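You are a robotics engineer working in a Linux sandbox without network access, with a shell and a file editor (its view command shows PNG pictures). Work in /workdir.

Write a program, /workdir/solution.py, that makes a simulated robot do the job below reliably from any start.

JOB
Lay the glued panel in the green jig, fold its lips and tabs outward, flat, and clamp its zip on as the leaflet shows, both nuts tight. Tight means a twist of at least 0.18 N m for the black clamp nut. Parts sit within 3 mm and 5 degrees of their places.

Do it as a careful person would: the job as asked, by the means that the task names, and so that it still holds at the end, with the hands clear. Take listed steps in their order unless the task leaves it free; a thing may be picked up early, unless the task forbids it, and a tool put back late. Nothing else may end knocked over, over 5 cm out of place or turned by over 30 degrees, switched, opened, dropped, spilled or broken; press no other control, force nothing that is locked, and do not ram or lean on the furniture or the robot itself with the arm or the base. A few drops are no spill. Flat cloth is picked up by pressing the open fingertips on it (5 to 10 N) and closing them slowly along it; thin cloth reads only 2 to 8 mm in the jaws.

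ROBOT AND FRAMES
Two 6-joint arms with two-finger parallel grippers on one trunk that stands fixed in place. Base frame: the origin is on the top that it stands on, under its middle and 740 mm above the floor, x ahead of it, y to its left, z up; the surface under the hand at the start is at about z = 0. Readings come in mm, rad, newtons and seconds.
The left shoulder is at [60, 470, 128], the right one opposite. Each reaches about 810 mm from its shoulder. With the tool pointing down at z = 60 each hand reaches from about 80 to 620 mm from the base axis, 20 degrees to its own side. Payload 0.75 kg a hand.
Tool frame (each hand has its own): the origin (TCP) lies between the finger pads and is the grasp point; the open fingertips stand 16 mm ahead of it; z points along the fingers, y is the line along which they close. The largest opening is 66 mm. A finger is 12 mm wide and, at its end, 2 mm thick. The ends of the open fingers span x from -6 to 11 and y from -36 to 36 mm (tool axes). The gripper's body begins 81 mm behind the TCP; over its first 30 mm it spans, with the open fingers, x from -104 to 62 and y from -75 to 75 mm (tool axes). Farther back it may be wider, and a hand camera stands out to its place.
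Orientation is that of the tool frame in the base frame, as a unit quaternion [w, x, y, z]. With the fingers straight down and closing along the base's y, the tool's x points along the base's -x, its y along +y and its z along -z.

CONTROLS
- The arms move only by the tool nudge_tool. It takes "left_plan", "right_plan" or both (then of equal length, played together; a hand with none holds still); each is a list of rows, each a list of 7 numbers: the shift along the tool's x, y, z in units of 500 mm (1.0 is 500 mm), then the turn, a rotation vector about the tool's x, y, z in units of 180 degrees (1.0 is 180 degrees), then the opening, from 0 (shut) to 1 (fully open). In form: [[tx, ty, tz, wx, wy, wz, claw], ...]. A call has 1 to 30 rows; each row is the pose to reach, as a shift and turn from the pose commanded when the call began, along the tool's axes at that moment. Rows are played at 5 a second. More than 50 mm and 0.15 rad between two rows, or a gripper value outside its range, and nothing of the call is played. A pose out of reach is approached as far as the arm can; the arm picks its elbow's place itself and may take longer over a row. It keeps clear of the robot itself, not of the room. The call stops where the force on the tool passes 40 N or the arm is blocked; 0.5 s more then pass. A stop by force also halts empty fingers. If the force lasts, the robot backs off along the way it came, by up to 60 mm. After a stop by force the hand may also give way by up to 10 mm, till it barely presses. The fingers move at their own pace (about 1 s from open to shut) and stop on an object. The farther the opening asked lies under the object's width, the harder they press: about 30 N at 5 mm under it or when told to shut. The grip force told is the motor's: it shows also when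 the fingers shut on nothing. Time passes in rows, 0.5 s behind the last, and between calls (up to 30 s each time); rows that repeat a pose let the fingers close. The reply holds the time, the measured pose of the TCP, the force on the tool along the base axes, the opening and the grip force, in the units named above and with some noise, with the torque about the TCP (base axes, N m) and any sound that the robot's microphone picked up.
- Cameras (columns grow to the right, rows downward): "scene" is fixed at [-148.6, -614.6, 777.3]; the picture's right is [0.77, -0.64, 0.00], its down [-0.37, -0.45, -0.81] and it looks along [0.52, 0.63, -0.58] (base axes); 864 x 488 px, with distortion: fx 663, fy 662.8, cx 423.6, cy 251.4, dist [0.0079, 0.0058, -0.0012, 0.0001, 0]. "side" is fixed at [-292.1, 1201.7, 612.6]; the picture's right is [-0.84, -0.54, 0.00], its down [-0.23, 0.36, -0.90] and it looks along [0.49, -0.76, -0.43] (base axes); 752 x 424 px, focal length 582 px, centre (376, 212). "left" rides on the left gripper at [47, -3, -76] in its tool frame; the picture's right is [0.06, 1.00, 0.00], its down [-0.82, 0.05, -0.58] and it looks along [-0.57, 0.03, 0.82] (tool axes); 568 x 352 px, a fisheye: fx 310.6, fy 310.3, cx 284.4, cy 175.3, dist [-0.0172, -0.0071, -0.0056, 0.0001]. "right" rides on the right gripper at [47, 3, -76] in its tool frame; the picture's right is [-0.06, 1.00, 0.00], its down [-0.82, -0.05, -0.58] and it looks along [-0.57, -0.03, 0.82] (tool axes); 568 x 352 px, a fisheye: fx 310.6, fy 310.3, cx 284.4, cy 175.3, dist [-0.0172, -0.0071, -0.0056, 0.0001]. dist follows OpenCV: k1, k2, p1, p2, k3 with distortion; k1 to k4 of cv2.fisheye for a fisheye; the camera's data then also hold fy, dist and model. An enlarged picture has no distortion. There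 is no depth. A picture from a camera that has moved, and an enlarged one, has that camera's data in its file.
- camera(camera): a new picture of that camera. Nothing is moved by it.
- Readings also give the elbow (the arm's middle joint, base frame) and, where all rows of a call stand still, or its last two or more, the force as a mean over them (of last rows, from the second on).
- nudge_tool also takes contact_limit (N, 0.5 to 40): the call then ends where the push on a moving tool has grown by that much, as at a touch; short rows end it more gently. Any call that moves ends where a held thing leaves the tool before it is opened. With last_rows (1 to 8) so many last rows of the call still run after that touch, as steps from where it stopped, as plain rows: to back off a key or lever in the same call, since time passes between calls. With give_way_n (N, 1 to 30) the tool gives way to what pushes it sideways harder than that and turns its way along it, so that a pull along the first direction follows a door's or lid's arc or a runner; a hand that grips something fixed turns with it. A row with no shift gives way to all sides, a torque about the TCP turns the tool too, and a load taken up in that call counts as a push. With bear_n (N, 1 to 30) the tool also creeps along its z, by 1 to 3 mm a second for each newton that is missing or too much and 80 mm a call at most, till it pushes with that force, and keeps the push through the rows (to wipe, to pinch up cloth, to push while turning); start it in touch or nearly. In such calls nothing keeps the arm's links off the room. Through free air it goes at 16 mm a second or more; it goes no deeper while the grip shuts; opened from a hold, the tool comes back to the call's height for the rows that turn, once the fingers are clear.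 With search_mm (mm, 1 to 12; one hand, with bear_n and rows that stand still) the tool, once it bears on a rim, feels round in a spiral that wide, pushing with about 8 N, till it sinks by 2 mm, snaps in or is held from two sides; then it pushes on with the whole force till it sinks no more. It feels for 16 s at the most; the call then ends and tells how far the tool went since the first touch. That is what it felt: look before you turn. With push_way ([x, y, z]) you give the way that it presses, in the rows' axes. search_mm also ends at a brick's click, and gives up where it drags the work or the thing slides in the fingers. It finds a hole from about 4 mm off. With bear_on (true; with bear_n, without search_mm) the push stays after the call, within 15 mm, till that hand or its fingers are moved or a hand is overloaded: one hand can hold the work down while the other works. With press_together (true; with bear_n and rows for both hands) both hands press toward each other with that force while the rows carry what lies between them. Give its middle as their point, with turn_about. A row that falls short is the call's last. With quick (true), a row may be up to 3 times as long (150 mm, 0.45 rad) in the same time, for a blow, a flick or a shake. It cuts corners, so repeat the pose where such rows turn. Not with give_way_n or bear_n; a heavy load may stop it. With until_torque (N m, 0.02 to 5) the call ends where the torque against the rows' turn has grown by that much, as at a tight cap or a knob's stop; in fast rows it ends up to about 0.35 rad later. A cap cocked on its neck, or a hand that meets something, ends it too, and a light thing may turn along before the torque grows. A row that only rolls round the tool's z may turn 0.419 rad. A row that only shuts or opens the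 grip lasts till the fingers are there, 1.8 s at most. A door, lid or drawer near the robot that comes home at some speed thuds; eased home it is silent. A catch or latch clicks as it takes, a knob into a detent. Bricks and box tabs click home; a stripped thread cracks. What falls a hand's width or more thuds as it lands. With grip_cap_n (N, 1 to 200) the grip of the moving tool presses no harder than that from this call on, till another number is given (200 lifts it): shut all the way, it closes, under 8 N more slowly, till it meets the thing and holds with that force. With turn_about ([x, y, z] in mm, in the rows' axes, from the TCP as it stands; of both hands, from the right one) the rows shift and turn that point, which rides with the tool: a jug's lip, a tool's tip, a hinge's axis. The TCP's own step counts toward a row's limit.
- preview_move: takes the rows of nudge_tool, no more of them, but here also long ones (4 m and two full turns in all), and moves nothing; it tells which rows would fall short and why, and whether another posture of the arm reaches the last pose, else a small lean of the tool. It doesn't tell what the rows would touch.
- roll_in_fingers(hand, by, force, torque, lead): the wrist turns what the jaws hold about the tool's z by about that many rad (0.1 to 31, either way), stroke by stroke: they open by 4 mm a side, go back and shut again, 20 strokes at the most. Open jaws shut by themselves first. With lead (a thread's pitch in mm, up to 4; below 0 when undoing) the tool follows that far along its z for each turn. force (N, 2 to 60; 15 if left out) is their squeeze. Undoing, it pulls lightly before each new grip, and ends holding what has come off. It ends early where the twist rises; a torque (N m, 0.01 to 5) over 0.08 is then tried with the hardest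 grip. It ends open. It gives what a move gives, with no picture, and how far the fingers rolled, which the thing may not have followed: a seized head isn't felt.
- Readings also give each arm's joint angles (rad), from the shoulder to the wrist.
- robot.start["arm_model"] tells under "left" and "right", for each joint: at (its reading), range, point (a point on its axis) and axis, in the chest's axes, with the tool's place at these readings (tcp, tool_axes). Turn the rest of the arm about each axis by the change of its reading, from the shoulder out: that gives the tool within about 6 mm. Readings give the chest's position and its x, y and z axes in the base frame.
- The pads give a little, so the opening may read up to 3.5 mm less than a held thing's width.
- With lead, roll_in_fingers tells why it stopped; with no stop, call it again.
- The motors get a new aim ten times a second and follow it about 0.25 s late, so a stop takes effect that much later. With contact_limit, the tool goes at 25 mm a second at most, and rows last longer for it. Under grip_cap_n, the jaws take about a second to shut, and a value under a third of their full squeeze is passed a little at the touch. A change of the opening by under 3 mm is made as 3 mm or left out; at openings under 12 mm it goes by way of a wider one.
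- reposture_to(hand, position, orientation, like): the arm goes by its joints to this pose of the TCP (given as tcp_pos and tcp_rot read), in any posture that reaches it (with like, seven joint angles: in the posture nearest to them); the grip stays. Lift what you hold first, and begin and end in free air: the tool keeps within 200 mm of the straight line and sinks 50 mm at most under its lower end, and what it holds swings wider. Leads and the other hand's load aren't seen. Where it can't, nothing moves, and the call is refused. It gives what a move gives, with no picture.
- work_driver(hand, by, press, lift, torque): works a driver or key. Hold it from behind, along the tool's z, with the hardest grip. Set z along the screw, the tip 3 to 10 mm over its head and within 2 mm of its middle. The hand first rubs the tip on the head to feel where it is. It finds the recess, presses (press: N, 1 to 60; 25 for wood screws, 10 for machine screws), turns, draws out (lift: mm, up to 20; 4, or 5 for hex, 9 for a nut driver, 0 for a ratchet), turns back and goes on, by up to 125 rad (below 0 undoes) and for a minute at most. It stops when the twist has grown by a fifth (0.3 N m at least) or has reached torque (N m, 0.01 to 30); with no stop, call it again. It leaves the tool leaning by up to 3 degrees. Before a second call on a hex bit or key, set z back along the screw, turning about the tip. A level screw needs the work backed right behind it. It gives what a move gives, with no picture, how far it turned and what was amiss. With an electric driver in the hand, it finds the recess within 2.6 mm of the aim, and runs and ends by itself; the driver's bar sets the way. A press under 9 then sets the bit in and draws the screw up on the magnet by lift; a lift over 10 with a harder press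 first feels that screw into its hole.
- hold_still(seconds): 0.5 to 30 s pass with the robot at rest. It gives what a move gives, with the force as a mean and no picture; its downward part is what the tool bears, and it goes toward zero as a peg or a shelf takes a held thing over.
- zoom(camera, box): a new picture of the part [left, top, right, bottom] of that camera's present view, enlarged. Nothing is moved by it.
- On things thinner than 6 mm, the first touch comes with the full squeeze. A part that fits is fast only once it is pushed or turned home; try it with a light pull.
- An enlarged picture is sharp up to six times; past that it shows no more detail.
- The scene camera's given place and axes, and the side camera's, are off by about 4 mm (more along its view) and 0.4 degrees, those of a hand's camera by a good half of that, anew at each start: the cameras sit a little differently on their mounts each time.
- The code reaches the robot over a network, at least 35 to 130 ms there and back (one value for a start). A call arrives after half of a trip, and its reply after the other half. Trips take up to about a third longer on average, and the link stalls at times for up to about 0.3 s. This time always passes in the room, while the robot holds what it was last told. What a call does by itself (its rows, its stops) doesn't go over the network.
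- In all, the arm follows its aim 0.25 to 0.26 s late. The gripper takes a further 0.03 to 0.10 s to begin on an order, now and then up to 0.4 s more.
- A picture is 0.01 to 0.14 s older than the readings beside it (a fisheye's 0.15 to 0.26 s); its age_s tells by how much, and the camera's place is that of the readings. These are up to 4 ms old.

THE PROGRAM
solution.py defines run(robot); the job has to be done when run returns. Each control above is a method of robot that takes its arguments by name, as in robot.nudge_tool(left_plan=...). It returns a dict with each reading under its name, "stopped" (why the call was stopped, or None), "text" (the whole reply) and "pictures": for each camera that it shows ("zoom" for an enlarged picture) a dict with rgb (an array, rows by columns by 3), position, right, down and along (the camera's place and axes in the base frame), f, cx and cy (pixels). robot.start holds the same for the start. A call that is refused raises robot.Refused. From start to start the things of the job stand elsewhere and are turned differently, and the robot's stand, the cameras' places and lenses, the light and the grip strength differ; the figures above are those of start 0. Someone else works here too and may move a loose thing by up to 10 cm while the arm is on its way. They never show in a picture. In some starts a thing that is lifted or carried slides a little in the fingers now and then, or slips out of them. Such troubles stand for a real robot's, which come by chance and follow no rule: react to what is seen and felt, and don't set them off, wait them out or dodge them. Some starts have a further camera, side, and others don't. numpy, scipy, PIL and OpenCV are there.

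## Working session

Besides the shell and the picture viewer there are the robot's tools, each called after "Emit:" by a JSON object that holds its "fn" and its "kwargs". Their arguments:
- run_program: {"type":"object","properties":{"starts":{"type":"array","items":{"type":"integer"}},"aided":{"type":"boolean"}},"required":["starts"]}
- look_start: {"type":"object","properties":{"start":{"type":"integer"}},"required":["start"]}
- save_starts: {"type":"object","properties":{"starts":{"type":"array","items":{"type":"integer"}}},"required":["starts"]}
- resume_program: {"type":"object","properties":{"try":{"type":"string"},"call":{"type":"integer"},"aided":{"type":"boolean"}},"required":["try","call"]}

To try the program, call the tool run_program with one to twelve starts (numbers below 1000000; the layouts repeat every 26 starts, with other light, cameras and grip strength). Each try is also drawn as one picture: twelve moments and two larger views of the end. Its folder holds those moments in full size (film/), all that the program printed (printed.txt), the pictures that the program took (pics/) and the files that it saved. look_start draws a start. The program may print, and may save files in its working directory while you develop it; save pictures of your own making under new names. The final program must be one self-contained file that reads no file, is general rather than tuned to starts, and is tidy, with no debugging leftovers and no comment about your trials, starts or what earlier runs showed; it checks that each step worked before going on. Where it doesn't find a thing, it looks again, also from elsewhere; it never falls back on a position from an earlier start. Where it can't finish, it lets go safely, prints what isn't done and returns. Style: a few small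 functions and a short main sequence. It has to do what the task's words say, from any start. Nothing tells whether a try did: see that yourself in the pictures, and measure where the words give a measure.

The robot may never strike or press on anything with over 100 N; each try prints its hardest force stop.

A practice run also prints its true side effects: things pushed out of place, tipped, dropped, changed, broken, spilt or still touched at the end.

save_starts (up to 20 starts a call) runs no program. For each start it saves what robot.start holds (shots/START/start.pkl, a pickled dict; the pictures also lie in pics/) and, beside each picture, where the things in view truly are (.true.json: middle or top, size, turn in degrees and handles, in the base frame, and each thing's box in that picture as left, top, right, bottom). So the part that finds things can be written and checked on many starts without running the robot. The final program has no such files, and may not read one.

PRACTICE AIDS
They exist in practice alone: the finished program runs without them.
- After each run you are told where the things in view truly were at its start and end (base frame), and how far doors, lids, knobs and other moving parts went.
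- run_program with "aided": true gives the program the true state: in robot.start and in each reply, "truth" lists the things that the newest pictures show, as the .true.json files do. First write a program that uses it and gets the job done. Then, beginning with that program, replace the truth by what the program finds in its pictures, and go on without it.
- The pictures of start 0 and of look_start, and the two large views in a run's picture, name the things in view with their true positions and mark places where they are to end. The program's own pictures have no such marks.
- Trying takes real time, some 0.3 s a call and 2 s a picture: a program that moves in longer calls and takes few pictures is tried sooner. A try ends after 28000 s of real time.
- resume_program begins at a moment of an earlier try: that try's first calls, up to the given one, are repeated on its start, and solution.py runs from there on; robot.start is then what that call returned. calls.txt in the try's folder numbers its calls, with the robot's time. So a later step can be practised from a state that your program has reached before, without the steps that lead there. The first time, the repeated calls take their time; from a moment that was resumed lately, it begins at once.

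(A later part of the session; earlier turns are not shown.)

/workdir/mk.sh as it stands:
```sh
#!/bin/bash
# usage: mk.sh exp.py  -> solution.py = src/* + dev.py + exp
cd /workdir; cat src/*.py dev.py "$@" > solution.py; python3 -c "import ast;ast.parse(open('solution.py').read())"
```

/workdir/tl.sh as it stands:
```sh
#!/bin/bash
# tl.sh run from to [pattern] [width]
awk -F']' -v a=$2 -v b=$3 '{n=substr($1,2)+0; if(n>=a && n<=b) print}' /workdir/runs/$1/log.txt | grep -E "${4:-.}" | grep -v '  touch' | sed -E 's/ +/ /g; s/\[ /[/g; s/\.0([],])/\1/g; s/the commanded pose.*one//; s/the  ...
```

```bash
cd /workdir && cat src/f_job.py dev.py
```

```text
# ---------------------------------------------------------------- laying the parts in the jig

PANEL_TOP, BAR_TOP = JIG_TOP + 1.2, 40.0
SLIDE = [.3, 2, 2.5, 2.5, .7, .5]                     # how far a thing may slide in the fingers


class Handling:
    """How a part is taken and where it goes.  Heights are those of its underside, in the jig's frame."""

    def __init__(self, width, force, depth, seat, hover, floor, x=0.0, seat_x=0.0, spare=14.0):
        self.width, self.force, self.spare = width, force, spare       # between the fingers; room when they are open
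        self.x, self.depth = x, depth                                  # where the fingertips go, in the part's frame
        self.seat, self.hover = shift(seat_x, 0, seat), hover          # its place; the height that clears the guides
        self.floor = floor                                             # how low the fingertips may go there


HANDLING = {
    PANEL: Handling(33.4, 6, 6, JIG_TOP, 35, JIG_TOP - 1, x=52.5, seat_x=-WINDOW_X, spare=7.6),
    ZIP: Handling(30, 8, 6.5, 22.9, 36, PANEL_TOP - 1),
    FRAME: Handling(34, 8, 5, 24, 32, PANEL_TOP + 1.5),
    PAD: Handling(30, 12, 2, 26, 36, 27.5),
    BAR: Handling(32, 30, 5, 32, STUD_TOP + 4, 28.5),
    NUT: Handling(27, 20, -2, BAR_TOP, STUD_TOP + 4, BAR_TOP),
}


def seats(bench, thing):
    """The part's place in the jig's frame, either way round if it may be.  Frame and pad have to clear the slider."""
    seat = HANDLING[thing.model].seat
    if thing.model in (FRAME, PAD):
        zip_ = inv(bench.jig.pose) @ bench.zip.pose
        seat = level(shift(y=-zip_[1, 3]) @ zip_, seat[2, 3])
    return [seat] if thing.model in (PANEL, ZIP) else [seat, seat @ turn('z', 180)]


def seated(bench, thing, within):
    """Whether the part lies flat in its place.  The zip's ends are hard to see, but it lies flat only between them."""
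    def miss():
        return min((to_step(inv(bench.jig.pose @ seat) @ thing.pose) for seat in seats(bench, thing)),
                   key=lambda step: abs(step[5]))

    if norm(miss()[:2]) > 15 or not look_aslant(bench, thing):
        return False
    x, y, z, pitch, roll, yaw = miss()
    note('seated?', thing.name, st(from_step(miss())), truth(bench.left, thing))  #DEV
    return np.hypot(x, y / 6 if thing.model is ZIP else y) < within and z < 2.5 and abs(pitch) < rad(.55) and abs(yaw) < rad(2)


def tips_of(tool):
    """The height of the lowest corner of the fingertips."""
    return apply(tool, [(TIP_X + x, 0, TIP_Z) for x in (-4, 4)])[:, 2].min()


def grasp_at(model, y, yaw, lean):
    """The tool's pose in a part's frame, with the fingertips as deep as they are to go."""
    grasp = fingertips(np.eye(4), HANDLING[model].x, y, 0, yaw, lean)
    return shift(z=-HANDLING[model].depth - tips_of(grasp)) @ grasp


def choose_grasp(bench, thing, tried):
    """An arm and a grasp (the tool's pose in the thing's frame) that reach both the thing and its seat."""
    how = HANDLING[thing.model]
    offsets = [0, 15, -15] if thing.model is BAR else [0, 15, -15, 30, -30, 45, -45]
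    options = [(abs(y) / 30 + (abs(lean) / 10) ** 1.3 + .3 * (yaw * y < 0) + .1 * (yaw > 0)
                + sum(abs(y - other) < 20 for other in tried), y, yaw, lean)
               for y in offsets for yaw in (-90, 90) for lean in range(-40, 31, 5)]
    for bend in (30, 16):
        for _, y, yaw, lean in sorted(options):
            grasp = grasp_at(thing.model, y, yaw, lean)
            for arm in (bench.left, bench.right):
                for seat in seats(bench, thing):
                    poses = [shift(z=25) @ thing.pose, shift(z=how.hover + 10 - seat[2, 3]) @ bench.jig.pose @ seat]
                    if all(arm.reaches(T @ grasp, bend) for T in poses):
                        note('grasp', thing.name, arm.name, y, yaw, lean, bend)  #DEV
                        return bench.use(arm), grasp, seat
    raise Failed(f'no arm reaches both the {thing.name} and the jig')


def pick(bench, arm, thing, grasp, how):
    def above(height):
        return shift(z=height) @ thing.pose @ grasp

    arm.travel(above(34), how.width + how.spare)
    thing.doubt([1, 1, .1, .05, .05, .3])
    picture = arm.take()
    seen = bench.fit_thing(arm, picture, thing, widest=22)
    note('pregrasp', arm.report, st(thing.local))  #DEV
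    show(arm, picture, [thing], 'pregrasp_' + thing.name)  #DEV
    if not seen:
        raise Failed(f'the {thing.name} is no longer where it was')
    ready = how.depth + thing.model.height + 7
    arm.move(above(ready), pace=10)
    arm.settle(above(ready), within=.8)
    on_frame = thing.model in (PAD, BAR) and bench.over_jig(thing.pose[:3, 3])
    arm.touch(above(on_frame * np.clip(how.floor - tips_of(above(0)), 0, how.depth + 1.5)))
    note('down', st(inv(above(0)) @ arm.tool()), arm.force, 'tips', tips_of(inv(thing.pose) @ arm.tool()))  #DEV
    if tips_of(inv(thing.pose) @ arm.tool()) > thing.model.height / 2 + 1.5:
        raise Failed(f"the fingers don't get down to the {thing.name}")
    arm.grip(0, 8, grip_cap_n=how.force)
    note('grip', arm.width, arm.reply[arm.name + '_grip_force'], truth(arm, thing))  #DEV
    if not arm.holds(how.width):
        raise Failed(f'the fingers missed the {thing.name}')
    miss = to_step(inv(thing.pose @ grasp) @ arm.tool())
    thing.put(inv(grasp @ from_step(miss * (1, 0, 1, 0, 1, 0))), [.8, 1, 1, .5, .7, .5], arm)
    arm.move(shift(z=20) @ arm.tool(), pace=5)
    note('lifted', arm.width, truth(arm, thing))  #DEV


def look_in_hand(bench, arm, thing, how):
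    """Measure the held thing and the jig under it."""
    if not arm.holds(how.width):
        raise Failed(f'the {thing.name} has slipped out')
    thing.doubt(SLIDE)
    picture = arm.take()
    bench.fit_jig(arm, picture, thing, widest=8)
    seen = bench.fit_thing(arm, picture, thing, widest=22)
    note('in hand', seen, arm.report, st(thing.local), 'in jig', st(inv(bench.jig.pose) @ thing.pose), truth(arm, thing))  #DEV
    show(arm, picture, [bench.jig, thing], 'inhand_' + thing.name)  #DEV


def line_up(bench, arm, thing, how, at):
    """Carry the held thing to just above its place; at(z) is the tool's pose that has it there at height z."""
    arm.travel(at(how.hover + 10), pace=30)
    look_in_hand(bench, arm, thing, how)
    arm.move(at(how.hover), pace=5)
    for _ in range(3):
        arm.settle(at(how.hover))
        aim = at(how.hover)
        look_in_hand(bench, arm, thing, how)
        if norm((aim - at(how.hover))[:2, 3]) < .7:
            break


def slip_over_stud(bench, arm, thing, how, at):
    """Lower the held thing till the stud is in its hole; if it lands on the stud's top, line it up again."""
    for _ in range(3):
        line_up(bench, arm, thing, how, at)
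        arm.touch(at(STUD_TOP - 9))
        note('over stud', st(inv(bench.jig.pose) @ thing.pose), arm.force, truth(arm, thing))  #DEV
        miss = (arm.tool() - at(STUD_TOP - 9))[:3, 3]
        note('miss', miss)  #DEV
        if norm(miss[:2]) < 3 and miss[2] < 5:
            return
    raise Failed(f"the {thing.name} doesn't go over the stud")


def place(bench, arm, thing, seat, how):
    def at(z, y=0.0, tilt=0.0):
        return bench.jig.pose @ shift(0, y, z) @ turn('x', tilt) @ shift(z=-seat[2, 3]) @ seat @ inv(thing.local)

    approach = slip_over_stud if thing.model is BAR else line_up
    approach(bench, arm, thing, how, at)
    last = at(seat[2, 3])
    if thing.model in (ZIP, PAD):
        # One end dips into its pocket and is pushed up to the wall; then the other end has room.
        side = -np.sign((inv(bench.jig.pose) @ arm.tool())[1, 0])
        arm.move(at(how.hover, -4 * side), at(33, -4 * side, -3 * side), pace=3)
        note('dipped', st(inv(bench.jig.pose) @ thing.pose), arm.force, truth(arm, thing))  #DEV
        arm.move(at(33, 2.5 * side, -3 * side), pace=2, free=False)
        note('pushed', st(inv(bench.jig.pose) @ thing.pose), arm.force, truth(arm, thing))  #DEV
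        last = at(seat[2, 3] + 2, 2 * side, (-1.5 if thing.model is ZIP else -.5) * side)
    last = shift(z=max(-1, how.floor - tips_of(last))) @ last
    arm.touch(last)
    if thing.model is FRAME:                          # no guide corrects its place
        arm.settle(last)
    note('lowered', st(inv(bench.jig.pose) @ thing.pose), arm.force, truth(arm, thing))  #DEV
    arm.grip(how.width + 6, 5)
    note('released', truth(arm, thing))  #DEV
    thing.put(bench.jig.pose @ seat, SEEN_SPREAD)
    arm.move(shift(z=25) @ arm.tool(), pace=8)


def let_go(arm):
    arm.grip(max(arm.width + 6, arm.opening), 5)
    arm.move(arm.raised(arm.tool()), pace=10)


def put_back(arm, thing, origin):
    """Put down what is still in the hand where it came from, and go up."""
    if thing.holder and arm.holds(HANDLING[thing.model].width):
        with suppress(Failed):
            arm.travel(shift(z=15) @ origin, pace=30)
        arm.touch(shift(z=(origin - arm.tool())[2, 3]) @ arm.tool())
    if thing.holder:
        thing.put(level(thing.pose, 0 if thing.model is NUT else REST_TOP), SEEN_SPREAD)
    let_go(arm)


def carry(bench, arm, thing, grasp, deliver):
    """One attempt to pick a thing up and deliver it.  False if the fingers didn't get hold of it."""
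    origin, held = thing.pose @ grasp, False
    try:
        pick(bench, arm, thing, grasp, HANDLING[thing.model])
        held = True
        deliver()
    except Failed as trouble:
        print('Trying again:', trouble)
        note('trouble', trouble, arm.width, truth(arm, thing))  #DEV
        put_back(arm, thing, origin)
    return held


def lay_flat(bench, thing):
    """A pad or bar that leans on an edge goes back on its rest.  It may stand on edge there, so a finger tips it over."""
    arm, middle = bench.use(bench.left), level(thing.pose @ shift(z=thing.model.height / 2), 0)
    yaw = min((-90, 90), key=lambda yaw: abs(wrap(yaw_of(middle) + yaw - arm.azimuth(middle @ DOWN))))
    arm.travel(fingertips(middle, z=45, yaw=yaw), 42)
    arm.settle(fingertips(middle, z=45, yaw=yaw), within=.8)
    arm.touch(fingertips(middle, z=2, yaw=yaw))
    arm.grip(0, 8, grip_cap_n=20)
    note('leaning grip', arm.width, tips_of(arm.tool()), truth(arm, thing))  #DEV
    rest, inward = shift(*bench.origins[thing][:3, 3]) @ turn('z', yaw_of(bench.jig.pose)), 20 if thing.model is PAD else -20
    arm.travel(fingertips(rest, inward, z=20, yaw=-90), pace=20)
    note('leaning carried', arm.width, truth(arm, thing))  #DEV
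    arm.touch(fingertips(rest, inward, z=1, yaw=-90))
    arm.grip(44, 6)
    note('leaning released', tips_of(arm.tool()), truth(arm, thing))  #DEV
    arm.move(fingertips(rest, inward, z=20, yaw=-90), fingertips(rest, -inward, z=20, yaw=-90), pace=5)
    note('leaning swept', truth(arm, thing))  #DEV
    thing.put(rest, SEEN_SPREAD)


def lay(bench, thing):
    """Bring a part to its seat in the jig, and see that it lies there."""
    how, tried = HANDLING[thing.model], []
    for attempt in range(9):
        locate(bench, thing)
        bench.origins.setdefault(thing, thing.pose)
        if leans(thing):
            lay_flat(bench, thing)
            continue
        if seated(bench, thing, min(1.5 + .2 * attempt, 2.8)):
            return bench.stack.add(thing)
        arm, grasp, seat = choose_grasp(bench, thing, tried)
        tried = [] if carry(bench, arm, thing, grasp, lambda: place(bench, arm, thing, seat, how)) else tried + [grasp[1, 3]]
    raise Failed(f"the {thing.name} can't be brought to its place")


# ---------------------------------------------------------------- folding

LIP_HINGE, TAB_HINGE = 5.6, 85.0                      # from the middle of the window


def fold(arm, hinge, yaw):
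    """Shut fingertips go down inside a flap, sweep it outward (along x) and press it flat with their whole width."""
    def at(x, z):
        return fingertips(hinge, x, 0, z, yaw)

    arm.move(at(-LIP_HINGE, 14), pace=25)
    arm.settle(at(-LIP_HINGE, 14), within=1.2)
    arm.move(at(-LIP_HINGE, 5.5), at(-2, 3.5), at(2, -2), pace=2, free=False)
    note('fold', apply(inv(hinge) @ arm.tool(), (TIP_X, 0, TIP_Z)), arm.force, lips(arm.robot))  #DEV
    arm.move(at(2, 14), pace=5)


def window_of(panel):
    return level(panel.pose @ shift(WINDOW_X), JIG_TOP)


def folded(bench, arm, side):
    """Seen from above one end of the window, the dark lips and the tab reach this far out only if they lie flat."""
    go_to_view(arm, window_of(bench.panel) @ shift(y=side * 88), 110, [0])
    picture = arm.take()
    bench.fit_jig(arm, picture, bench.panel, widest=8)
    bench.fit_thing(arm, picture, bench.panel, widest=8)
    edges = [[(x, side * y, 2) for x, y in [(9.7, 65), (-9, 65), (0, 89)]]]
    note('folded', side, arm.report, look_up(arm, picture, picture.tones[0], apply(window_of(bench.panel), edges)), lips(arm.robot))  #DEV
    show(arm, picture, [bench.jig, bench.panel], 'folded')  #DEV
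    return (look_up(arm, picture, picture.colour('dark'), apply(window_of(bench.panel), edges)) > .5).all()


def lay_and_fold(bench):
    lay(bench, bench.panel)
    arm, window = bench.use(bench.left), window_of(bench.panel)
    arm.travel(fingertips(window, z=14), 0)
    for way, distance, yaw in [(0, LIP_HINGE, 0), (180, LIP_HINGE, 180), (90, TAB_HINGE, 180), (-90, TAB_HINGE, 0)]:
        fold(arm, window @ turn('z', way) @ shift(distance), yaw)
    if not all([folded(bench, arm, side) for side in (-1, 1)]):
        raise Failed("the lips and tabs don't all lie flat")




# ---- dev helpers (not in final)
import pickle, json, time, glob
np.set_printoptions(precision=2, suppress=True, linewidth=200)
LOG=open('log.txt','a'); ROBOT=None
def note(*a):
    print(f'[{ROBOT.n}]',*a,file=LOG); LOG.flush()
log=note
def overlay(camera,picture,things,name,sc=2):
    im=cv2.resize(np.clip(picture.rgb[:,:,::-1],0,255).astype(np.uint8),None,fx=sc,fy=sc,interpolation=cv2.INTER_CUBIC)
    for t in things:
        T=inv(camera.eye(picture))@t.pose
        for o in t.model.outlines:
            P=apply(T,o.seen_from(inv(T)[:3,3]))
            for u,v in (picture.project(P[P[:,2]>5])+.5)*sc-.5:
                if abs(u)<5000 and abs(v)<5000: cv2.circle(im,(int(u*16),int(v*16)),16,(255,0,255),-1,cv2.LINE_AA,4)
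    if name: cv2.imwrite(name,im)
    return im
def show(camera,picture,things,name): overlay(camera,picture,things,f'{ROBOT.n:03d}_{name}.jpg')
def tpose(t): return shift(t['centre'][0],t['centre'][1],t['foot_top_z'][0])@turn('z',t['yaw']+90)
def st(T):
    s=to_step(T); return np.r_[s[:3],np.degrees(s[3:])]
TN=dict(panel='glued purse panel',zip='black zip',frame='white stiffener frame',pad='red press pad',bar='press bar',nut='black clamp nut')
def truth(arm,thing):
    ts=[t for t in ROBOT.last.get('truth',[]) if t['name']==TN[thing.name]]
    if not ts: return ''
    t=min(ts,key=lambda t:norm(np.array(t['centre'])-thing.pose[:3,3])); return f"TRUE {t['centre']} y{t['yaw']} t{t.get('tilt')} {t.get('foot_top_z')}"
class Rec:
    """robot proxy: counts calls, keeps the replies"""
    def __init__(s,robot): s.r=robot; s.last=s.first=s.start=robot.start; s.Refused=robot.Refused; s.n=0; s.calls=[]; s.truth={t["name"]:t for t in robot.start.get("truth",[])}
    def __getattr__(s,k):
        f=getattr(s.r,k)
        def g(**kw):
            r=f(**kw); s.n+=1; s.calls.append((k,kw,r)); s.last=r
            for t in r.get('truth',[]): s.truth[t['name']]=t
            return r
        return g
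    def dump(s): pickle.dump(dict(start=s.start,calls=s.calls),open('rec.pkl','wb'))
job=run; FIRST,LAST=0,None
def prepare(b): return b
def finish(b,steps):
    b.robot.camera(camera='scene'); note('FINISH', [s[0] for s in steps])
    if steps: import builtins; builtins.print('NOT DONE',steps[0][0])
def main(robot): job(robot)
def run(robot):
    global ROBOT
    ROBOT=robot=Rec(robot)
    global print
    import builtins,traceback
    print=lambda *a,**k: builtins.print(*a,**k) if 'file' in k else None
    try: main(robot)
    except Exception as e: note(traceback.format_exc()); builtins.print('FAILED',repr(e))
    finally: robot.dump()
def parts(b): return [b.belief]+b.belief.parts
def save(b,tag=''):
    S=[]
    for o in parts(b):
        S.append({k:v for k,v in o.__dict__.items() if isinstance(v,(np.ndarray,float,int,bool,np.floating,np.bool_))})
        S[-1]['_holder']=getattr(getattr(o,'holder',None),'name',None)
    pickle.dump(dict(S=S,start=ROBOT.first,n=ROBOT.n,truth=ROBOT.truth,stack=[parts(b).index(t) for t in b.stack],extra={k:v for k,v in b.__dict__.items() if k=='rests'}),open(f'ck_{ROBOT.n}.pkl','wb')); note('checkpoint',tag)
def resume(robot,run,call):
    D=pickle.load(open(f'/workdir/runs/{run}/ck_{call}.pkl','rb')); now=robot.start; robot.start=robot.first=D['start']; robot.n=D['n']; robot.truth=D['truth']
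    b=Bench(robot)
    for o,S in zip(parts(b),D['S']):
        h=S.pop('_holder'); o.__dict__.update(S)
        if isinstance(o,Thing): o.holder=getattr(b,h) if h else None
    b.stack={parts(b)[k] for k in D['stack']}; b.__dict__.update(D['extra'])
    if 'left_tcp_rot' in now: b.left.read(now); b.right.read(now)
    return b
def snap(robot,cam,name,box=None):
    r=robot.zoom(camera=cam,box=box)['pictures']['zoom'] if box else robot.camera(camera=cam)['pictures'][cam]
    cv2.imwrite(f'{robot.n:03d}_{name}.jpg',np.asarray(r['rgb'])[:,:,::-1])
def zoom_on(robot,cam,P,half,name):
    pic=Picture(robot.start['pictures'][cam]); T=inv(pic.told); u,v=pic.project(apply(T,np.array(P,float))); r=half*pic.lens['f']/apply(T,np.array(P,float))[2]
    W,H=pic.size; snap(robot,cam,name,[int(max(u-r,0)),int(max(v-r*.6,0)),int(min(u+r,W)),int(min(v+r*.6,H))])
def lips(robot): return [t['now'] for k,t in sorted(robot.truth.items()) if 'now' in t]
```

Emit:
{"fn": "run_program", "kwargs": {"starts": [39,40,41,42,43,44], "aided": true}}

```text
start 39: the program ran to its end; ended at 168 s after 80 calls; force stops 0; side effects: none; picture: runs/066_start39/film.png
truly, at the start (base frame, mm): glued purse panel middle [262.0, 396.0, 15.0], turned -81.0 degrees; black zip middle [360.0, -141.0, 17.0], turned -4.0 degrees; white stiffener frame middle [355.0, -207.0, 15.0], turned -4.0 degrees; red press pad middle [436.0, 108.0, 17.0], turned -91.0 degrees; press bar middle [500.0, 107.0, 18.0], turned -91.0 degrees; black clamp nut middle [381.0, 466.0, 8.0], turned -14.0 degrees; black clamp nut middle [451.0, 340.0, 8.0], turned 118.0 degrees; upper window lip middle [299.0, 401.0, 19.0], turned to 68.0 degrees (shut 0.0, open 110.0); zip rest middle [358.0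, -174.0, 7.0], turned -94.0 degrees; lower window lip middle [286.0, 399.0, 19.0], turned to 68.0 degrees (shut 0.0, open 110.0); first end tab middle [279.0, 485.0, 18.0], turned to 68.0 degrees (shut 0.0, open 110.0); second end tab middle [305.0, 315.0, 18.0], turned to 68.0 degrees (shut 0.0, open 110.0); panel rest middle [262.0, 396.0, 7.0], turned -81.0 degrees; bar rest middle [468.0, 108.0, 7.0], turned -91.0 degrees; leaflet middle [638.0, 122.0, 133.0], turned -88.0 degrees; slotted plate middle [370.0, -365.0, 17.0], turned 0.0 degrees
truly, at the end (base frame, mm): glued purse panel middle [306.0, 114.0, 21.0], turned -90.0 degrees; black zip middle [360.0, -141.0, 17.0], turned -4.0 degrees; white stiffener frame middle [355.0, -207.0, 15.0], turned -4.0 degrees; red press pad middle [436.0, 108.0, 17.0], turned -91.0 degrees; press bar middle [500.0, 107.0, 18.0], turned -91.0 degrees; black clamp nut middle [381.0, 466.0, 8.0], turned -14.0 degrees; black clamp nut middle [451.0, 340.0, 8.0], turned 118.0 degrees; letter e type middle [388.0, -467.0, 20.0], turned -90.0 degrees; letter r type middle [388.0, -511.0, 20.0], turned 90.0 degrees; panel rest middle [262.0, 396.0, 7.0], turned -81.0 degrees; slotted plate middle [370.0, -365.0, 17.0], turned 0.0 degrees; letter t type middle [442.0, -489.0, 20.0], turned -90.0 degrees; plate rest middle [370.0, -365.0, 7.0], turned -90.0 degrees; letter m type middle [442.0, -533.0, 20.0], turned -90.0 degrees; type board middle [415.0, -555.0, 5.0], turned -90.0 degrees; first end tab middle [336.0, 202.0, 22.0], turned to -0.0 degrees (shut 0.0, open 110.0)
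truly, parts that move: upper window lip turns from 0 (shut) to 110 (open) degrees: 68 at the start, -0 to 68 on the way, -0 at the end; lower window lip turns from 0 (shut) to 110 (open) degrees: 68 at the start, -0 to 68 on the way, -0 at the end; first end tab turns from 0 (shut) to 110 (open) degrees: 68 at the start, -0 to 68 on the way, -0 at the end; second end tab turns from 0 (shut) to 110 (open) degrees: 68 at the start, -0 to 68 on the way, -0 at the end

start 40: the program ran to its end; ended at 163 s after 85 calls; force stops 0; side effects: none; picture: runs/066_start40/film.png
truly, at the start (base frame, mm): glued purse panel middle [236.0, 408.0, 15.0], turned -91.0 degrees; black zip middle [239.0, -131.0, 17.0], turned 7.0 degrees; white stiffener frame middle [247.0, -196.0, 15.0], turned 7.0 degrees; red press pad middle [430.0, 137.0, 17.0], turned -94.0 degrees; press bar middle [494.0, 132.0, 18.0], turned -94.0 degrees; black clamp nut middle [542.0, 424.0, 8.0], turned -76.0 degrees; black clamp nut middle [481.0, 444.0, 8.0], turned 104.0 degrees; letter e type middle [388.0, -467.0, 20.0], turned -90.0 degrees; letter r type middle [388.0, -511.0, 20.0], turned 90.0 degrees; letter t type middle [442.0, -489.0, 20.0], turned -90.0 degrees; letter m type middle [442.0, -533.0, 20.0], turned -90.0 degrees; slotted plate middle [370.0, -365.0, 17.0], turned 0.0 degrees; type board middle [415.0, -555.0, 5.0], turned -90.0 degrees; plate rest middle [370.0, -365.0, 7.0], turned -90.0 degrees; leaflet middle [609.0, -555.0, 133.0], turned -90.0 degrees; upper window lip middle [273.0, 407.0, 19.0], turned to 68.0 degrees (shut 0.0, open 110.0)
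truly, at the end (base frame, mm): glued purse panel middle [306.0, 114.0, 21.0], turned -90.0 degrees; black zip middle [239.0, -131.0, 17.0], turned 7.0 degrees; white stiffener frame middle [247.0, -196.0, 15.0], turned 7.0 degrees; red press pad middle [430.0, 137.0, 17.0], turned -94.0 degrees; press bar middle [494.0, 132.0, 18.0], turned -94.0 degrees; black clamp nut middle [542.0, 424.0, 8.0], turned -76.0 degrees; black clamp nut middle [481.0, 444.0, 8.0], turned 104.0 degrees; letter e type middle [388.0, -467.0, 20.0], turned -90.0 degrees; letter r type middle [388.0, -511.0, 20.0], turned 90.0 degrees; panel rest middle [236.0, 408.0, 7.0], turned -91.0 degrees; slotted plate middle [370.0, -365.0, 17.0], turned 0.0 degrees; plate rest middle [370.0, -365.0, 7.0], turned -90.0 degrees; letter t type middle [442.0, -489.0, 20.0], turned -90.0 degrees; letter m type middle [442.0, -533.0, 20.0], turned -90.0 degrees; type board middle [415.0, -555.0, 5.0], turned -90.0 degrees; first end tab middle [336.0, 202.0, 22.0], turned to -0.0 degrees (shut 0.0, open 110.0)
truly, parts that move: upper window lip turns from 0 (shut) to 110 (open) degrees: 68 at the start, -0 to 68 on the way, -0 at the end; lower window lip turns from 0 (shut) to 110 (open) degrees: 68 at the start, -0 to 68 on the way, -0 at the end; second end tab turns from 0 (shut) to 110 (open) degrees: 68 at the start, -0 to 68 on the way, -0 at the end; first end tab turns from 0 (shut) to 110 (open) degrees: 68 at the start, -0 to 68 on the way, -0 at the end

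start 41: the program ran to its end; ended at 168 s after 85 calls; force stops 0; side effects: none; picture: runs/066_start41/film.png
truly, at the start (base frame, mm): glued purse panel middle [287.0, 427.0, 15.0], turned -84.0 degrees; black zip middle [263.0, -145.0, 17.0], turned 10.0 degrees; white stiffener frame middle [275.0, -210.0, 15.0], turned 10.0 degrees; red press pad middle [429.0, 95.0, 17.0], turned -88.0 degrees; press bar middle [493.0, 98.0, 18.0], turned -88.0 degrees; black clamp nut middle [403.0, 345.0, 8.0], turned -91.0 degrees; black clamp nut middle [568.0, 457.0, 8.0], turned 107.0 degrees; letter e type middle [388.0, -467.0, 20.0], turned -90.0 degrees; letter r type middle [388.0, -511.0, 20.0], turned 90.0 degrees; letter t type middle [442.0, -489.0, 20.0], turned -90.0 degrees; letter m type middle [442.0, -533.0, 20.0], turned -90.0 degrees; slotted plate middle [370.0, -365.0, 17.0], turned 0.0 degrees; type board middle [415.0, -555.0, 5.0], turned -90.0 degrees; plate rest middle [370.0, -365.0, 7.0], turned -90.0 degrees; leaflet middle [609.0, -555.0, 133.0], turned -90.0 degrees; lower window lip middle [311.0, 429.0, 19.0], turned to 68.0 degrees (shut 0.0, open 110.0)
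truly, at the end (base frame, mm): glued purse panel middle [306.0, 114.0, 21.0], turned -90.0 degrees; black zip middle [263.0, -145.0, 17.0], turned 10.0 degrees; white stiffener frame middle [275.0, -210.0, 15.0], turned 10.0 degrees; red press pad middle [429.0, 95.0, 17.0], turned -88.0 degrees; press bar middle [493.0, 98.0, 18.0], turned -88.0 degrees; black clamp nut middle [403.0, 345.0, 8.0], turned -91.0 degrees; black clamp nut middle [568.0, 457.0, 8.0], turned 107.0 degrees; panel rest middle [287.0, 427.0, 7.0], turned -84.0 degrees; letter e type middle [388.0, -467.0, 20.0], turned -90.0 degrees; letter r type middle [388.0, -511.0, 20.0], turned 90.0 degrees; slotted plate middle [370.0, -365.0, 17.0], turned 0.0 degrees; plate rest middle [370.0, -365.0, 7.0], turned -90.0 degrees; letter t type middle [442.0, -489.0, 20.0], turned -90.0 degrees; letter m type middle [442.0, -533.0, 20.0], turned -90.0 degrees; type board middle [415.0, -555.0, 5.0], turned -90.0 degrees; first end tab middle [336.0, 202.0, 22.0], turned to -0.0 degrees (shut 0.0, open 110.0)
truly, parts that move: lower window lip turns from 0 (shut) to 110 (open) degrees: 68 at the start, -0 to 68 on the way, -0 at the end; upper window lip turns from 0 (shut) to 110 (open) degrees: 68 at the start, -0 to 68 on the way, -0 at the end; second end tab turns from 0 (shut) to 110 (open) degrees: 68 at the start, -0 to 68 on the way, -0 at the end; first end tab turns from 0 (shut) to 110 (open) degrees: 68 at the start, -0 to 68 on the way, -0 at the end

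start 42: the program ran to its end; ended at 177 s after 91 calls; force stops 0; side effects: none; picture: runs/066_start42/film.png
truly, at the start (base frame, mm): glued purse panel middle [329.0, 406.0, 15.0], turned -87.0 degrees; black zip middle [345.0, -126.0, 17.0], turned -16.0 degrees; white stiffener frame middle [326.0, -189.0, 15.0], turned -16.0 degrees; red press pad middle [426.0, 97.0, 17.0], turned -89.0 degrees; press bar middle [490.0, 98.0, 18.0], turned -89.0 degrees; black clamp nut middle [489.0, 318.0, 8.0], turned -174.0 degrees; black clamp nut middle [469.0, 396.0, 8.0], turned 141.0 degrees; letter e type middle [388.0, -467.0, 20.0], turned -90.0 degrees; letter r type middle [388.0, -511.0, 20.0], turned 90.0 degrees; letter t type middle [442.0, -489.0, 20.0], turned -90.0 degrees; letter m type middle [442.0, -533.0, 20.0], turned -90.0 degrees; slotted plate middle [370.0, -365.0, 17.0], turned 0.0 degrees; type board middle [415.0, -555.0, 5.0], turned -90.0 degrees; plate rest middle [370.0, -365.0, 7.0], turned -90.0 degrees; lower window lip middle [353.0, 407.0, 19.0], turned to 68.0 degrees (shut 0.0, open 110.0); upper window lip middle [366.0, 408.0, 19.0], turned to 68.0 degrees (shut 0.0, open 110.0)
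truly, at the end (base frame, mm): glued purse panel middle [306.0, 114.0, 21.0], turned -90.0 degrees; black zip middle [345.0, -126.0, 17.0], turned -16.0 degrees; white stiffener frame middle [326.0, -189.0, 15.0], turned -16.0 degrees; red press pad middle [426.0, 97.0, 17.0], turned -89.0 degrees; press bar middle [490.0, 98.0, 18.0], turned -89.0 degrees; black clamp nut middle [489.0, 318.0, 8.0], turned -174.0 degrees; black clamp nut middle [469.0, 396.0, 8.0], turned 141.0 degrees; letter e type middle [388.0, -467.0, 20.0], turned -90.0 degrees; panel rest middle [329.0, 406.0, 7.0], turned -87.0 degrees; letter r type middle [388.0, -511.0, 20.0], turned 90.0 degrees; slotted plate middle [370.0, -365.0, 17.0], turned 0.0 degrees; plate rest middle [370.0, -365.0, 7.0], turned -90.0 degrees; letter t type middle [442.0, -489.0, 20.0], turned -90.0 degrees; letter m type middle [442.0, -533.0, 20.0], turned -90.0 degrees; type board middle [415.0, -555.0, 5.0], turned -90.0 degrees; first end tab middle [336.0, 202.0, 22.0], turned to -0.0 degrees (shut 0.0, open 110.0)
truly, parts that move: lower window lip turns from 0 (shut) to 110 (open) degrees: 68 at the start, -0 to 68 on the way, -0 at the end; upper window lip turns from 0 (shut) to 110 (open) degrees: 68 at the start, -0 to 68 on the way, -0 at the end; second end tab turns from 0 (shut) to 110 (open) degrees: 68 at the start, -0 to 68 on the way, -0 at the end; first end tab turns from 0 (shut) to 110 (open) degrees: 68 at the start, -0 to 68 on the way, -0 at the end

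start 43: the program ran to its end; ended at 166 s after 83 calls; force stops 0; side effects: none; picture: runs/066_start43/film.png
truly, at the start (base frame, mm): glued purse panel middle [251.0, 453.0, 15.0], turned -88.0 degrees; black zip middle [413.0, -71.0, 17.0], turned -13.0 degrees; white stiffener frame middle [398.0, -136.0, 15.0], turned -13.0 degrees; red press pad middle [438.0, 165.0, 17.0], turned -90.0 degrees; press bar middle [502.0, 165.0, 18.0], turned -90.0 degrees; black clamp nut middle [430.0, 356.0, 8.0], turned -73.0 degrees; black clamp nut middle [382.0, 415.0, 8.0], turned -16.0 degrees; letter r type middle [388.0, -461.0, 20.0], turned 90.0 degrees; letter m type middle [442.0, -483.0, 20.0], turned -90.0 degrees; letter e type middle [388.0, -417.0, 20.0], turned -90.0 degrees; letter t type middle [442.0, -439.0, 20.0], turned -90.0 degrees; type board middle [415.0, -505.0, 5.0], turned -90.0 degrees; leaflet middle [609.0, -505.0, 133.0], turned -90.0 degrees; slotted plate middle [370.0, -315.0, 17.0], turned 0.0 degrees; upper window lip middle [288.0, 454.0, 19.0], turned to 68.0 degrees (shut 0.0, open 110.0); lower window lip middle [275.0, 453.0, 19.0], turned to 68.0 degrees (shut 0.0, open 110.0)
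truly, at the end (base frame, mm): glued purse panel middle [305.0, 164.0, 21.0], turned -90.0 degrees; black zip middle [413.0, -71.0, 17.0], turned -13.0 degrees; white stiffener frame middle [398.0, -136.0, 15.0], turned -13.0 degrees; red press pad middle [438.0, 165.0, 17.0], turned -90.0 degrees; press bar middle [502.0, 165.0, 18.0], turned -90.0 degrees; black clamp nut middle [430.0, 356.0, 8.0], turned -73.0 degrees; black clamp nut middle [382.0, 415.0, 8.0], turned -16.0 degrees; panel rest middle [251.0, 453.0, 7.0], turned -88.0 degrees; letter r type middle [388.0, -461.0, 20.0], turned 90.0 degrees; letter e type middle [388.0, -417.0, 20.0], turned -90.0 degrees; type board middle [415.0, -505.0, 5.0], turned -90.0 degrees; letter m type middle [442.0, -483.0, 20.0], turned -90.0 degrees; letter t type middle [442.0, -439.0, 20.0], turned -90.0 degrees; slotted plate middle [370.0, -315.0, 17.0], turned 0.0 degrees; plate rest middle [370.0, -315.0, 7.0], turned -90.0 degrees; first end tab middle [336.0, 252.0, 22.0], turned to -0.0 degrees (shut 0.0, open 110.0)
truly, parts that move: upper window lip turns from 0 (shut) to 110 (open) degrees: 68 at the start, -0 to 68 on the way, -0 at the end; lower window lip turns from 0 (shut) to 110 (open) degrees: 68 at the start, -0 to 68 on the way, -0 at the end; first end tab turns from 0 (shut) to 110 (open) degrees: 68 at the start, -0 to 68 on the way, -0 at the end; second end tab turns from 0 (shut) to 110 (open) degrees: 68 at the start, -0 to 68 on the way, -0 at the end

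start 44: the program ran to its end; ended at 169 s after 80 calls; force stops 0; side effects: none; picture: runs/066_start44/film.png
truly, at the start (base frame, mm): glued purse panel middle [343.0, 412.0, 15.0], turned -91.0 degrees; black zip middle [360.0, -105.0, 17.0], turned -3.0 degrees; white stiffener frame middle [357.0, -170.0, 15.0], turned -3.0 degrees; red press pad middle [433.0, 105.0, 17.0], turned -87.0 degrees; press bar middle [497.0, 109.0, 18.0], turned -87.0 degrees; black clamp nut middle [462.0, 460.0, 8.0], turned -143.0 degrees; black clamp nut middle [513.0, 479.0, 8.0], turned 178.0 degrees; letter e type middle [388.0, -467.0, 20.0], turned -90.0 degrees; letter r type middle [388.0, -511.0, 20.0], turned 90.0 degrees; letter t type middle [442.0, -489.0, 20.0], turned -90.0 degrees; letter m type middle [442.0, -533.0, 20.0], turned -90.0 degrees; slotted plate middle [370.0, -365.0, 17.0], turned 0.0 degrees; type board middle [415.0, -555.0, 5.0], turned -90.0 degrees; plate rest middle [370.0, -365.0, 7.0], turned -90.0 degrees; leaflet middle [609.0, -555.0, 133.0], turned -90.0 degrees; lower window lip middle [367.0, 412.0, 19.0], turned to 68.0 degrees (shut 0.0, open 110.0)
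truly, at the end (base frame, mm): glued purse panel middle [305.0, 114.0, 21.0], turned -91.0 degrees; black zip middle [360.0, -105.0, 17.0], turned -3.0 degrees; white stiffener frame middle [357.0, -170.0, 15.0], turned -3.0 degrees; red press pad middle [433.0, 105.0, 17.0], turned -87.0 degrees; press bar middle [497.0, 109.0, 18.0], turned -87.0 degrees; black clamp nut middle [462.0, 460.0, 8.0], turned -143.0 degrees; black clamp nut middle [513.0, 479.0, 8.0], turned 178.0 degrees; panel rest middle [343.0, 412.0, 7.0], turned -91.0 degrees; letter e type middle [388.0, -467.0, 20.0], turned -90.0 degrees; letter r type middle [388.0, -511.0, 20.0], turned 90.0 degrees; slotted plate middle [370.0, -365.0, 17.0], turned 0.0 degrees; plate rest middle [370.0, -365.0, 7.0], turned -90.0 degrees; letter t type middle [442.0, -489.0, 20.0], turned -90.0 degrees; letter m type middle [442.0, -533.0, 20.0], turned -90.0 degrees; type board middle [415.0, -555.0, 5.0], turned -90.0 degrees; first end tab middle [336.0, 201.0, 22.0], turned to -0.0 degrees (shut 0.0, open 110.0)
truly, parts that move: lower window lip turns from 0 (shut) to 110 (open) degrees: 68 at the start, -0 to 68 on the way, -0 at the end; upper window lip turns from 0 (shut) to 110 (open) degrees: 68 at the start, -0 to 68 on the way, -0 at the end; second end tab turns from 0 (shut) to 110 (open) degrees: 68 at the start, -0 to 68 on the way, 0 at the end; first end tab turns from 0 (shut) to 110 (open) degrees: 68 at the start, -0 to 68 on the way, -0 at the end
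```

```bash
cd /workdir && for s in 39 40 41 42 43 44; do echo == $s; ./tl.sh 066_start$s 30 140 'fold|setback' 150; done
```

```text
== 39
[62] fold [2. 0.87 0.81] [-8.8 9.7 3. ] [68, 68, 68, -0]
[65] fold [-0.98 -0.77 0.96] [6.2 -5.7 12.8] [68, -0, 68, -0]
[68] fold [1. -0.12 0.25] [3.3 -5.7 14.3] [-0, -0, 68, -0]
[73] fold [2.98 1.16 1.19] [-7.9 14.8 2.7] [-0, -0, -0, -0]
[76] folded -1 8.5 55/79 e33/51 s0.17 [[-1.29 -1.2 -1.27]] [-0, -0, -0, -0]
[78] folded 1 5.8 58/74 e30/45 s0.16 [[-1.26 -0.99 -1.36]] [-0, -0, -0, -0]
[78] checkpoint lay the panel and fold its flaps
== 40
[67] fold [-0.46 -2.37 1.82] [-10.9 8.2 6.9] [68, 67.3, 68, -0]
[71] fold [0.36 -0.38 2.04] [5.9 -4.1 11.3] [68, -0, 68, -0]
[74] fold [-0.31 1.53 1.86] [3.2 -4.7 14.3] [-0, -0, 68, -0]
[78] fold [3.17 2.46 2.17] [-3.1 7.2 6.9] [-0, -0, -0, -0]
[81] folded -1 6.0 61/70 e42/48 s0.14 [[-1.48 -1.29 -1.28]] [-0, -0, -0, -0]
[83] folded 1 2.9 62/63 e42/43 s-0.01 [[-1.46 -1.06 -1.45]] [-0, -0, -0, -0]
[83] checkpoint lay the panel and fold its flaps
== 41
[67] fold [0.47 -1.25 3.02] [-12.1 11.4 8.4] [68, 65.1, 68, -0]
[71] fold [-3.85 -1.24 2.8 ] [9.1 -5.7 9.6] [68, -0, 68, -0]
[74] fold [-3.5 0.2 3.45] [3.8 -9. 15.6] [-0, -0, 68, -0]
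[78] fold [3.54 0.53 2.92] [-7.5 15.3 2.7] [-0, -0, -0, -0]
[81] folded -1 10.6 62/68 e43/47 s0.23 [[-1.48 -1.37 -1.56]] [-0, -0, -0, -0]
[83] folded 1 5.0 57/59 e37/39 s0.19 [[-1.51 -1.2 -1.58]] [-0, -0, -0, -0]
[83] checkpoint lay the panel and fold its flaps
== 42
[73] fold [1.72 -1.13 2.73] [-11.6 9.8 6.5] [68, 68, 68, -0]
[77] fold [-1.94 -0.37 2.63] [7.8 -7.4 8.7] [68, -0, 68, -0]
[80] fold [-0.56 -1.07 2.75] [3.9 -7. 15.9] [-0, -0, 68, -0]
[84] fold [2. 2.38 2.63] [-8.9 15.4 4.5] [-0, -0, -0, -0]
[87] folded -1 6.6 46/67 e29/47 s0.08 [[-1.19 -1.1 -1.11]] [-0, -0, -0, -0]
[89] folded 1 7.6 45/61 e26/41 s0.29 [[-1.26 -0.91 -0.73]] [-0, -0, -0, -0]
[89] checkpoint lay the panel and fold its flaps
== 43
[66] fold [0.17 -1.06 1.59] [-11.8 9.1 8.8] [68, 68, 68, -0]
[69] fold [-0.75 0.23 1.6 ] [4.9 -3. 13.8] [68, -0, 68, -0]
[72] fold [-0.65 1.7 1.36] [1.4 -6.1 17.2] [-0, -0, 68, -0]
[76] fold [1.6 2.36 1.53] [-7.6 14.2 7.9] [-0, -0, -0, -0]
[79] folded -1 5.3 46/67 e28/46 s-0.11 [[-1.27 -1.15 -1.1 ]] [-0, -0, -0, -0]
[81] folded 1 7.2 40/60 e22/41 s0.09 [[-1.34 -0.94 -1.21]] [-0, -0, -0, -0]
[81] checkpoint lay the panel and fold its flaps
== 44
[62] fold [1.29 -2.48 1.19] [-13.4 11.7 7.7] [68, 65, 68, -0]
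[67] fold [-1.16 0.39 1.29] [7.7 -5.9 10.9] [68, -0, 68, -0]
[70] fold [0.41 -1.07 0.98] [1.9 -3.6 14.4] [-0, -0, 68, -0]
[73] fold [1.48 2.98 1.52] [-3.4 7.3 5.2] [-0, -0, -0, -0]
[76] folded -1 2.1 67/71 e45/48 s0.02 [[-1.18 -1.37 -1.43]] [-0, -0, 0, -0]
[78] folded 1 0.8 64/64 e44/44 s-0.04 [[-1.36 -1.09 -1.38]] [-0, -0, 0, -0]
[78] checkpoint lay the panel and fold its flaps
```

```bash
cd /workdir && ./mk.sh e3.py && tail -3 solution.py
```

```text
    pic=Picture(robot.start['pictures'][cam]); T=inv(pic.told); u,v=pic.project(apply(T,np.array(P,float))); r=half*pic.lens['f']/apply(T,np.array(P,float))[2]
    W,H=pic.size; snap(robot,cam,name,[int(max(u-r,0)),int(max(v-r*.6,0)),int(min(u+r,W)),int(min(v+r*.6,H))])
def lips(robot): return [t['now'] for k,t in sorted(robot.truth.items()) if 'now' in t]
```

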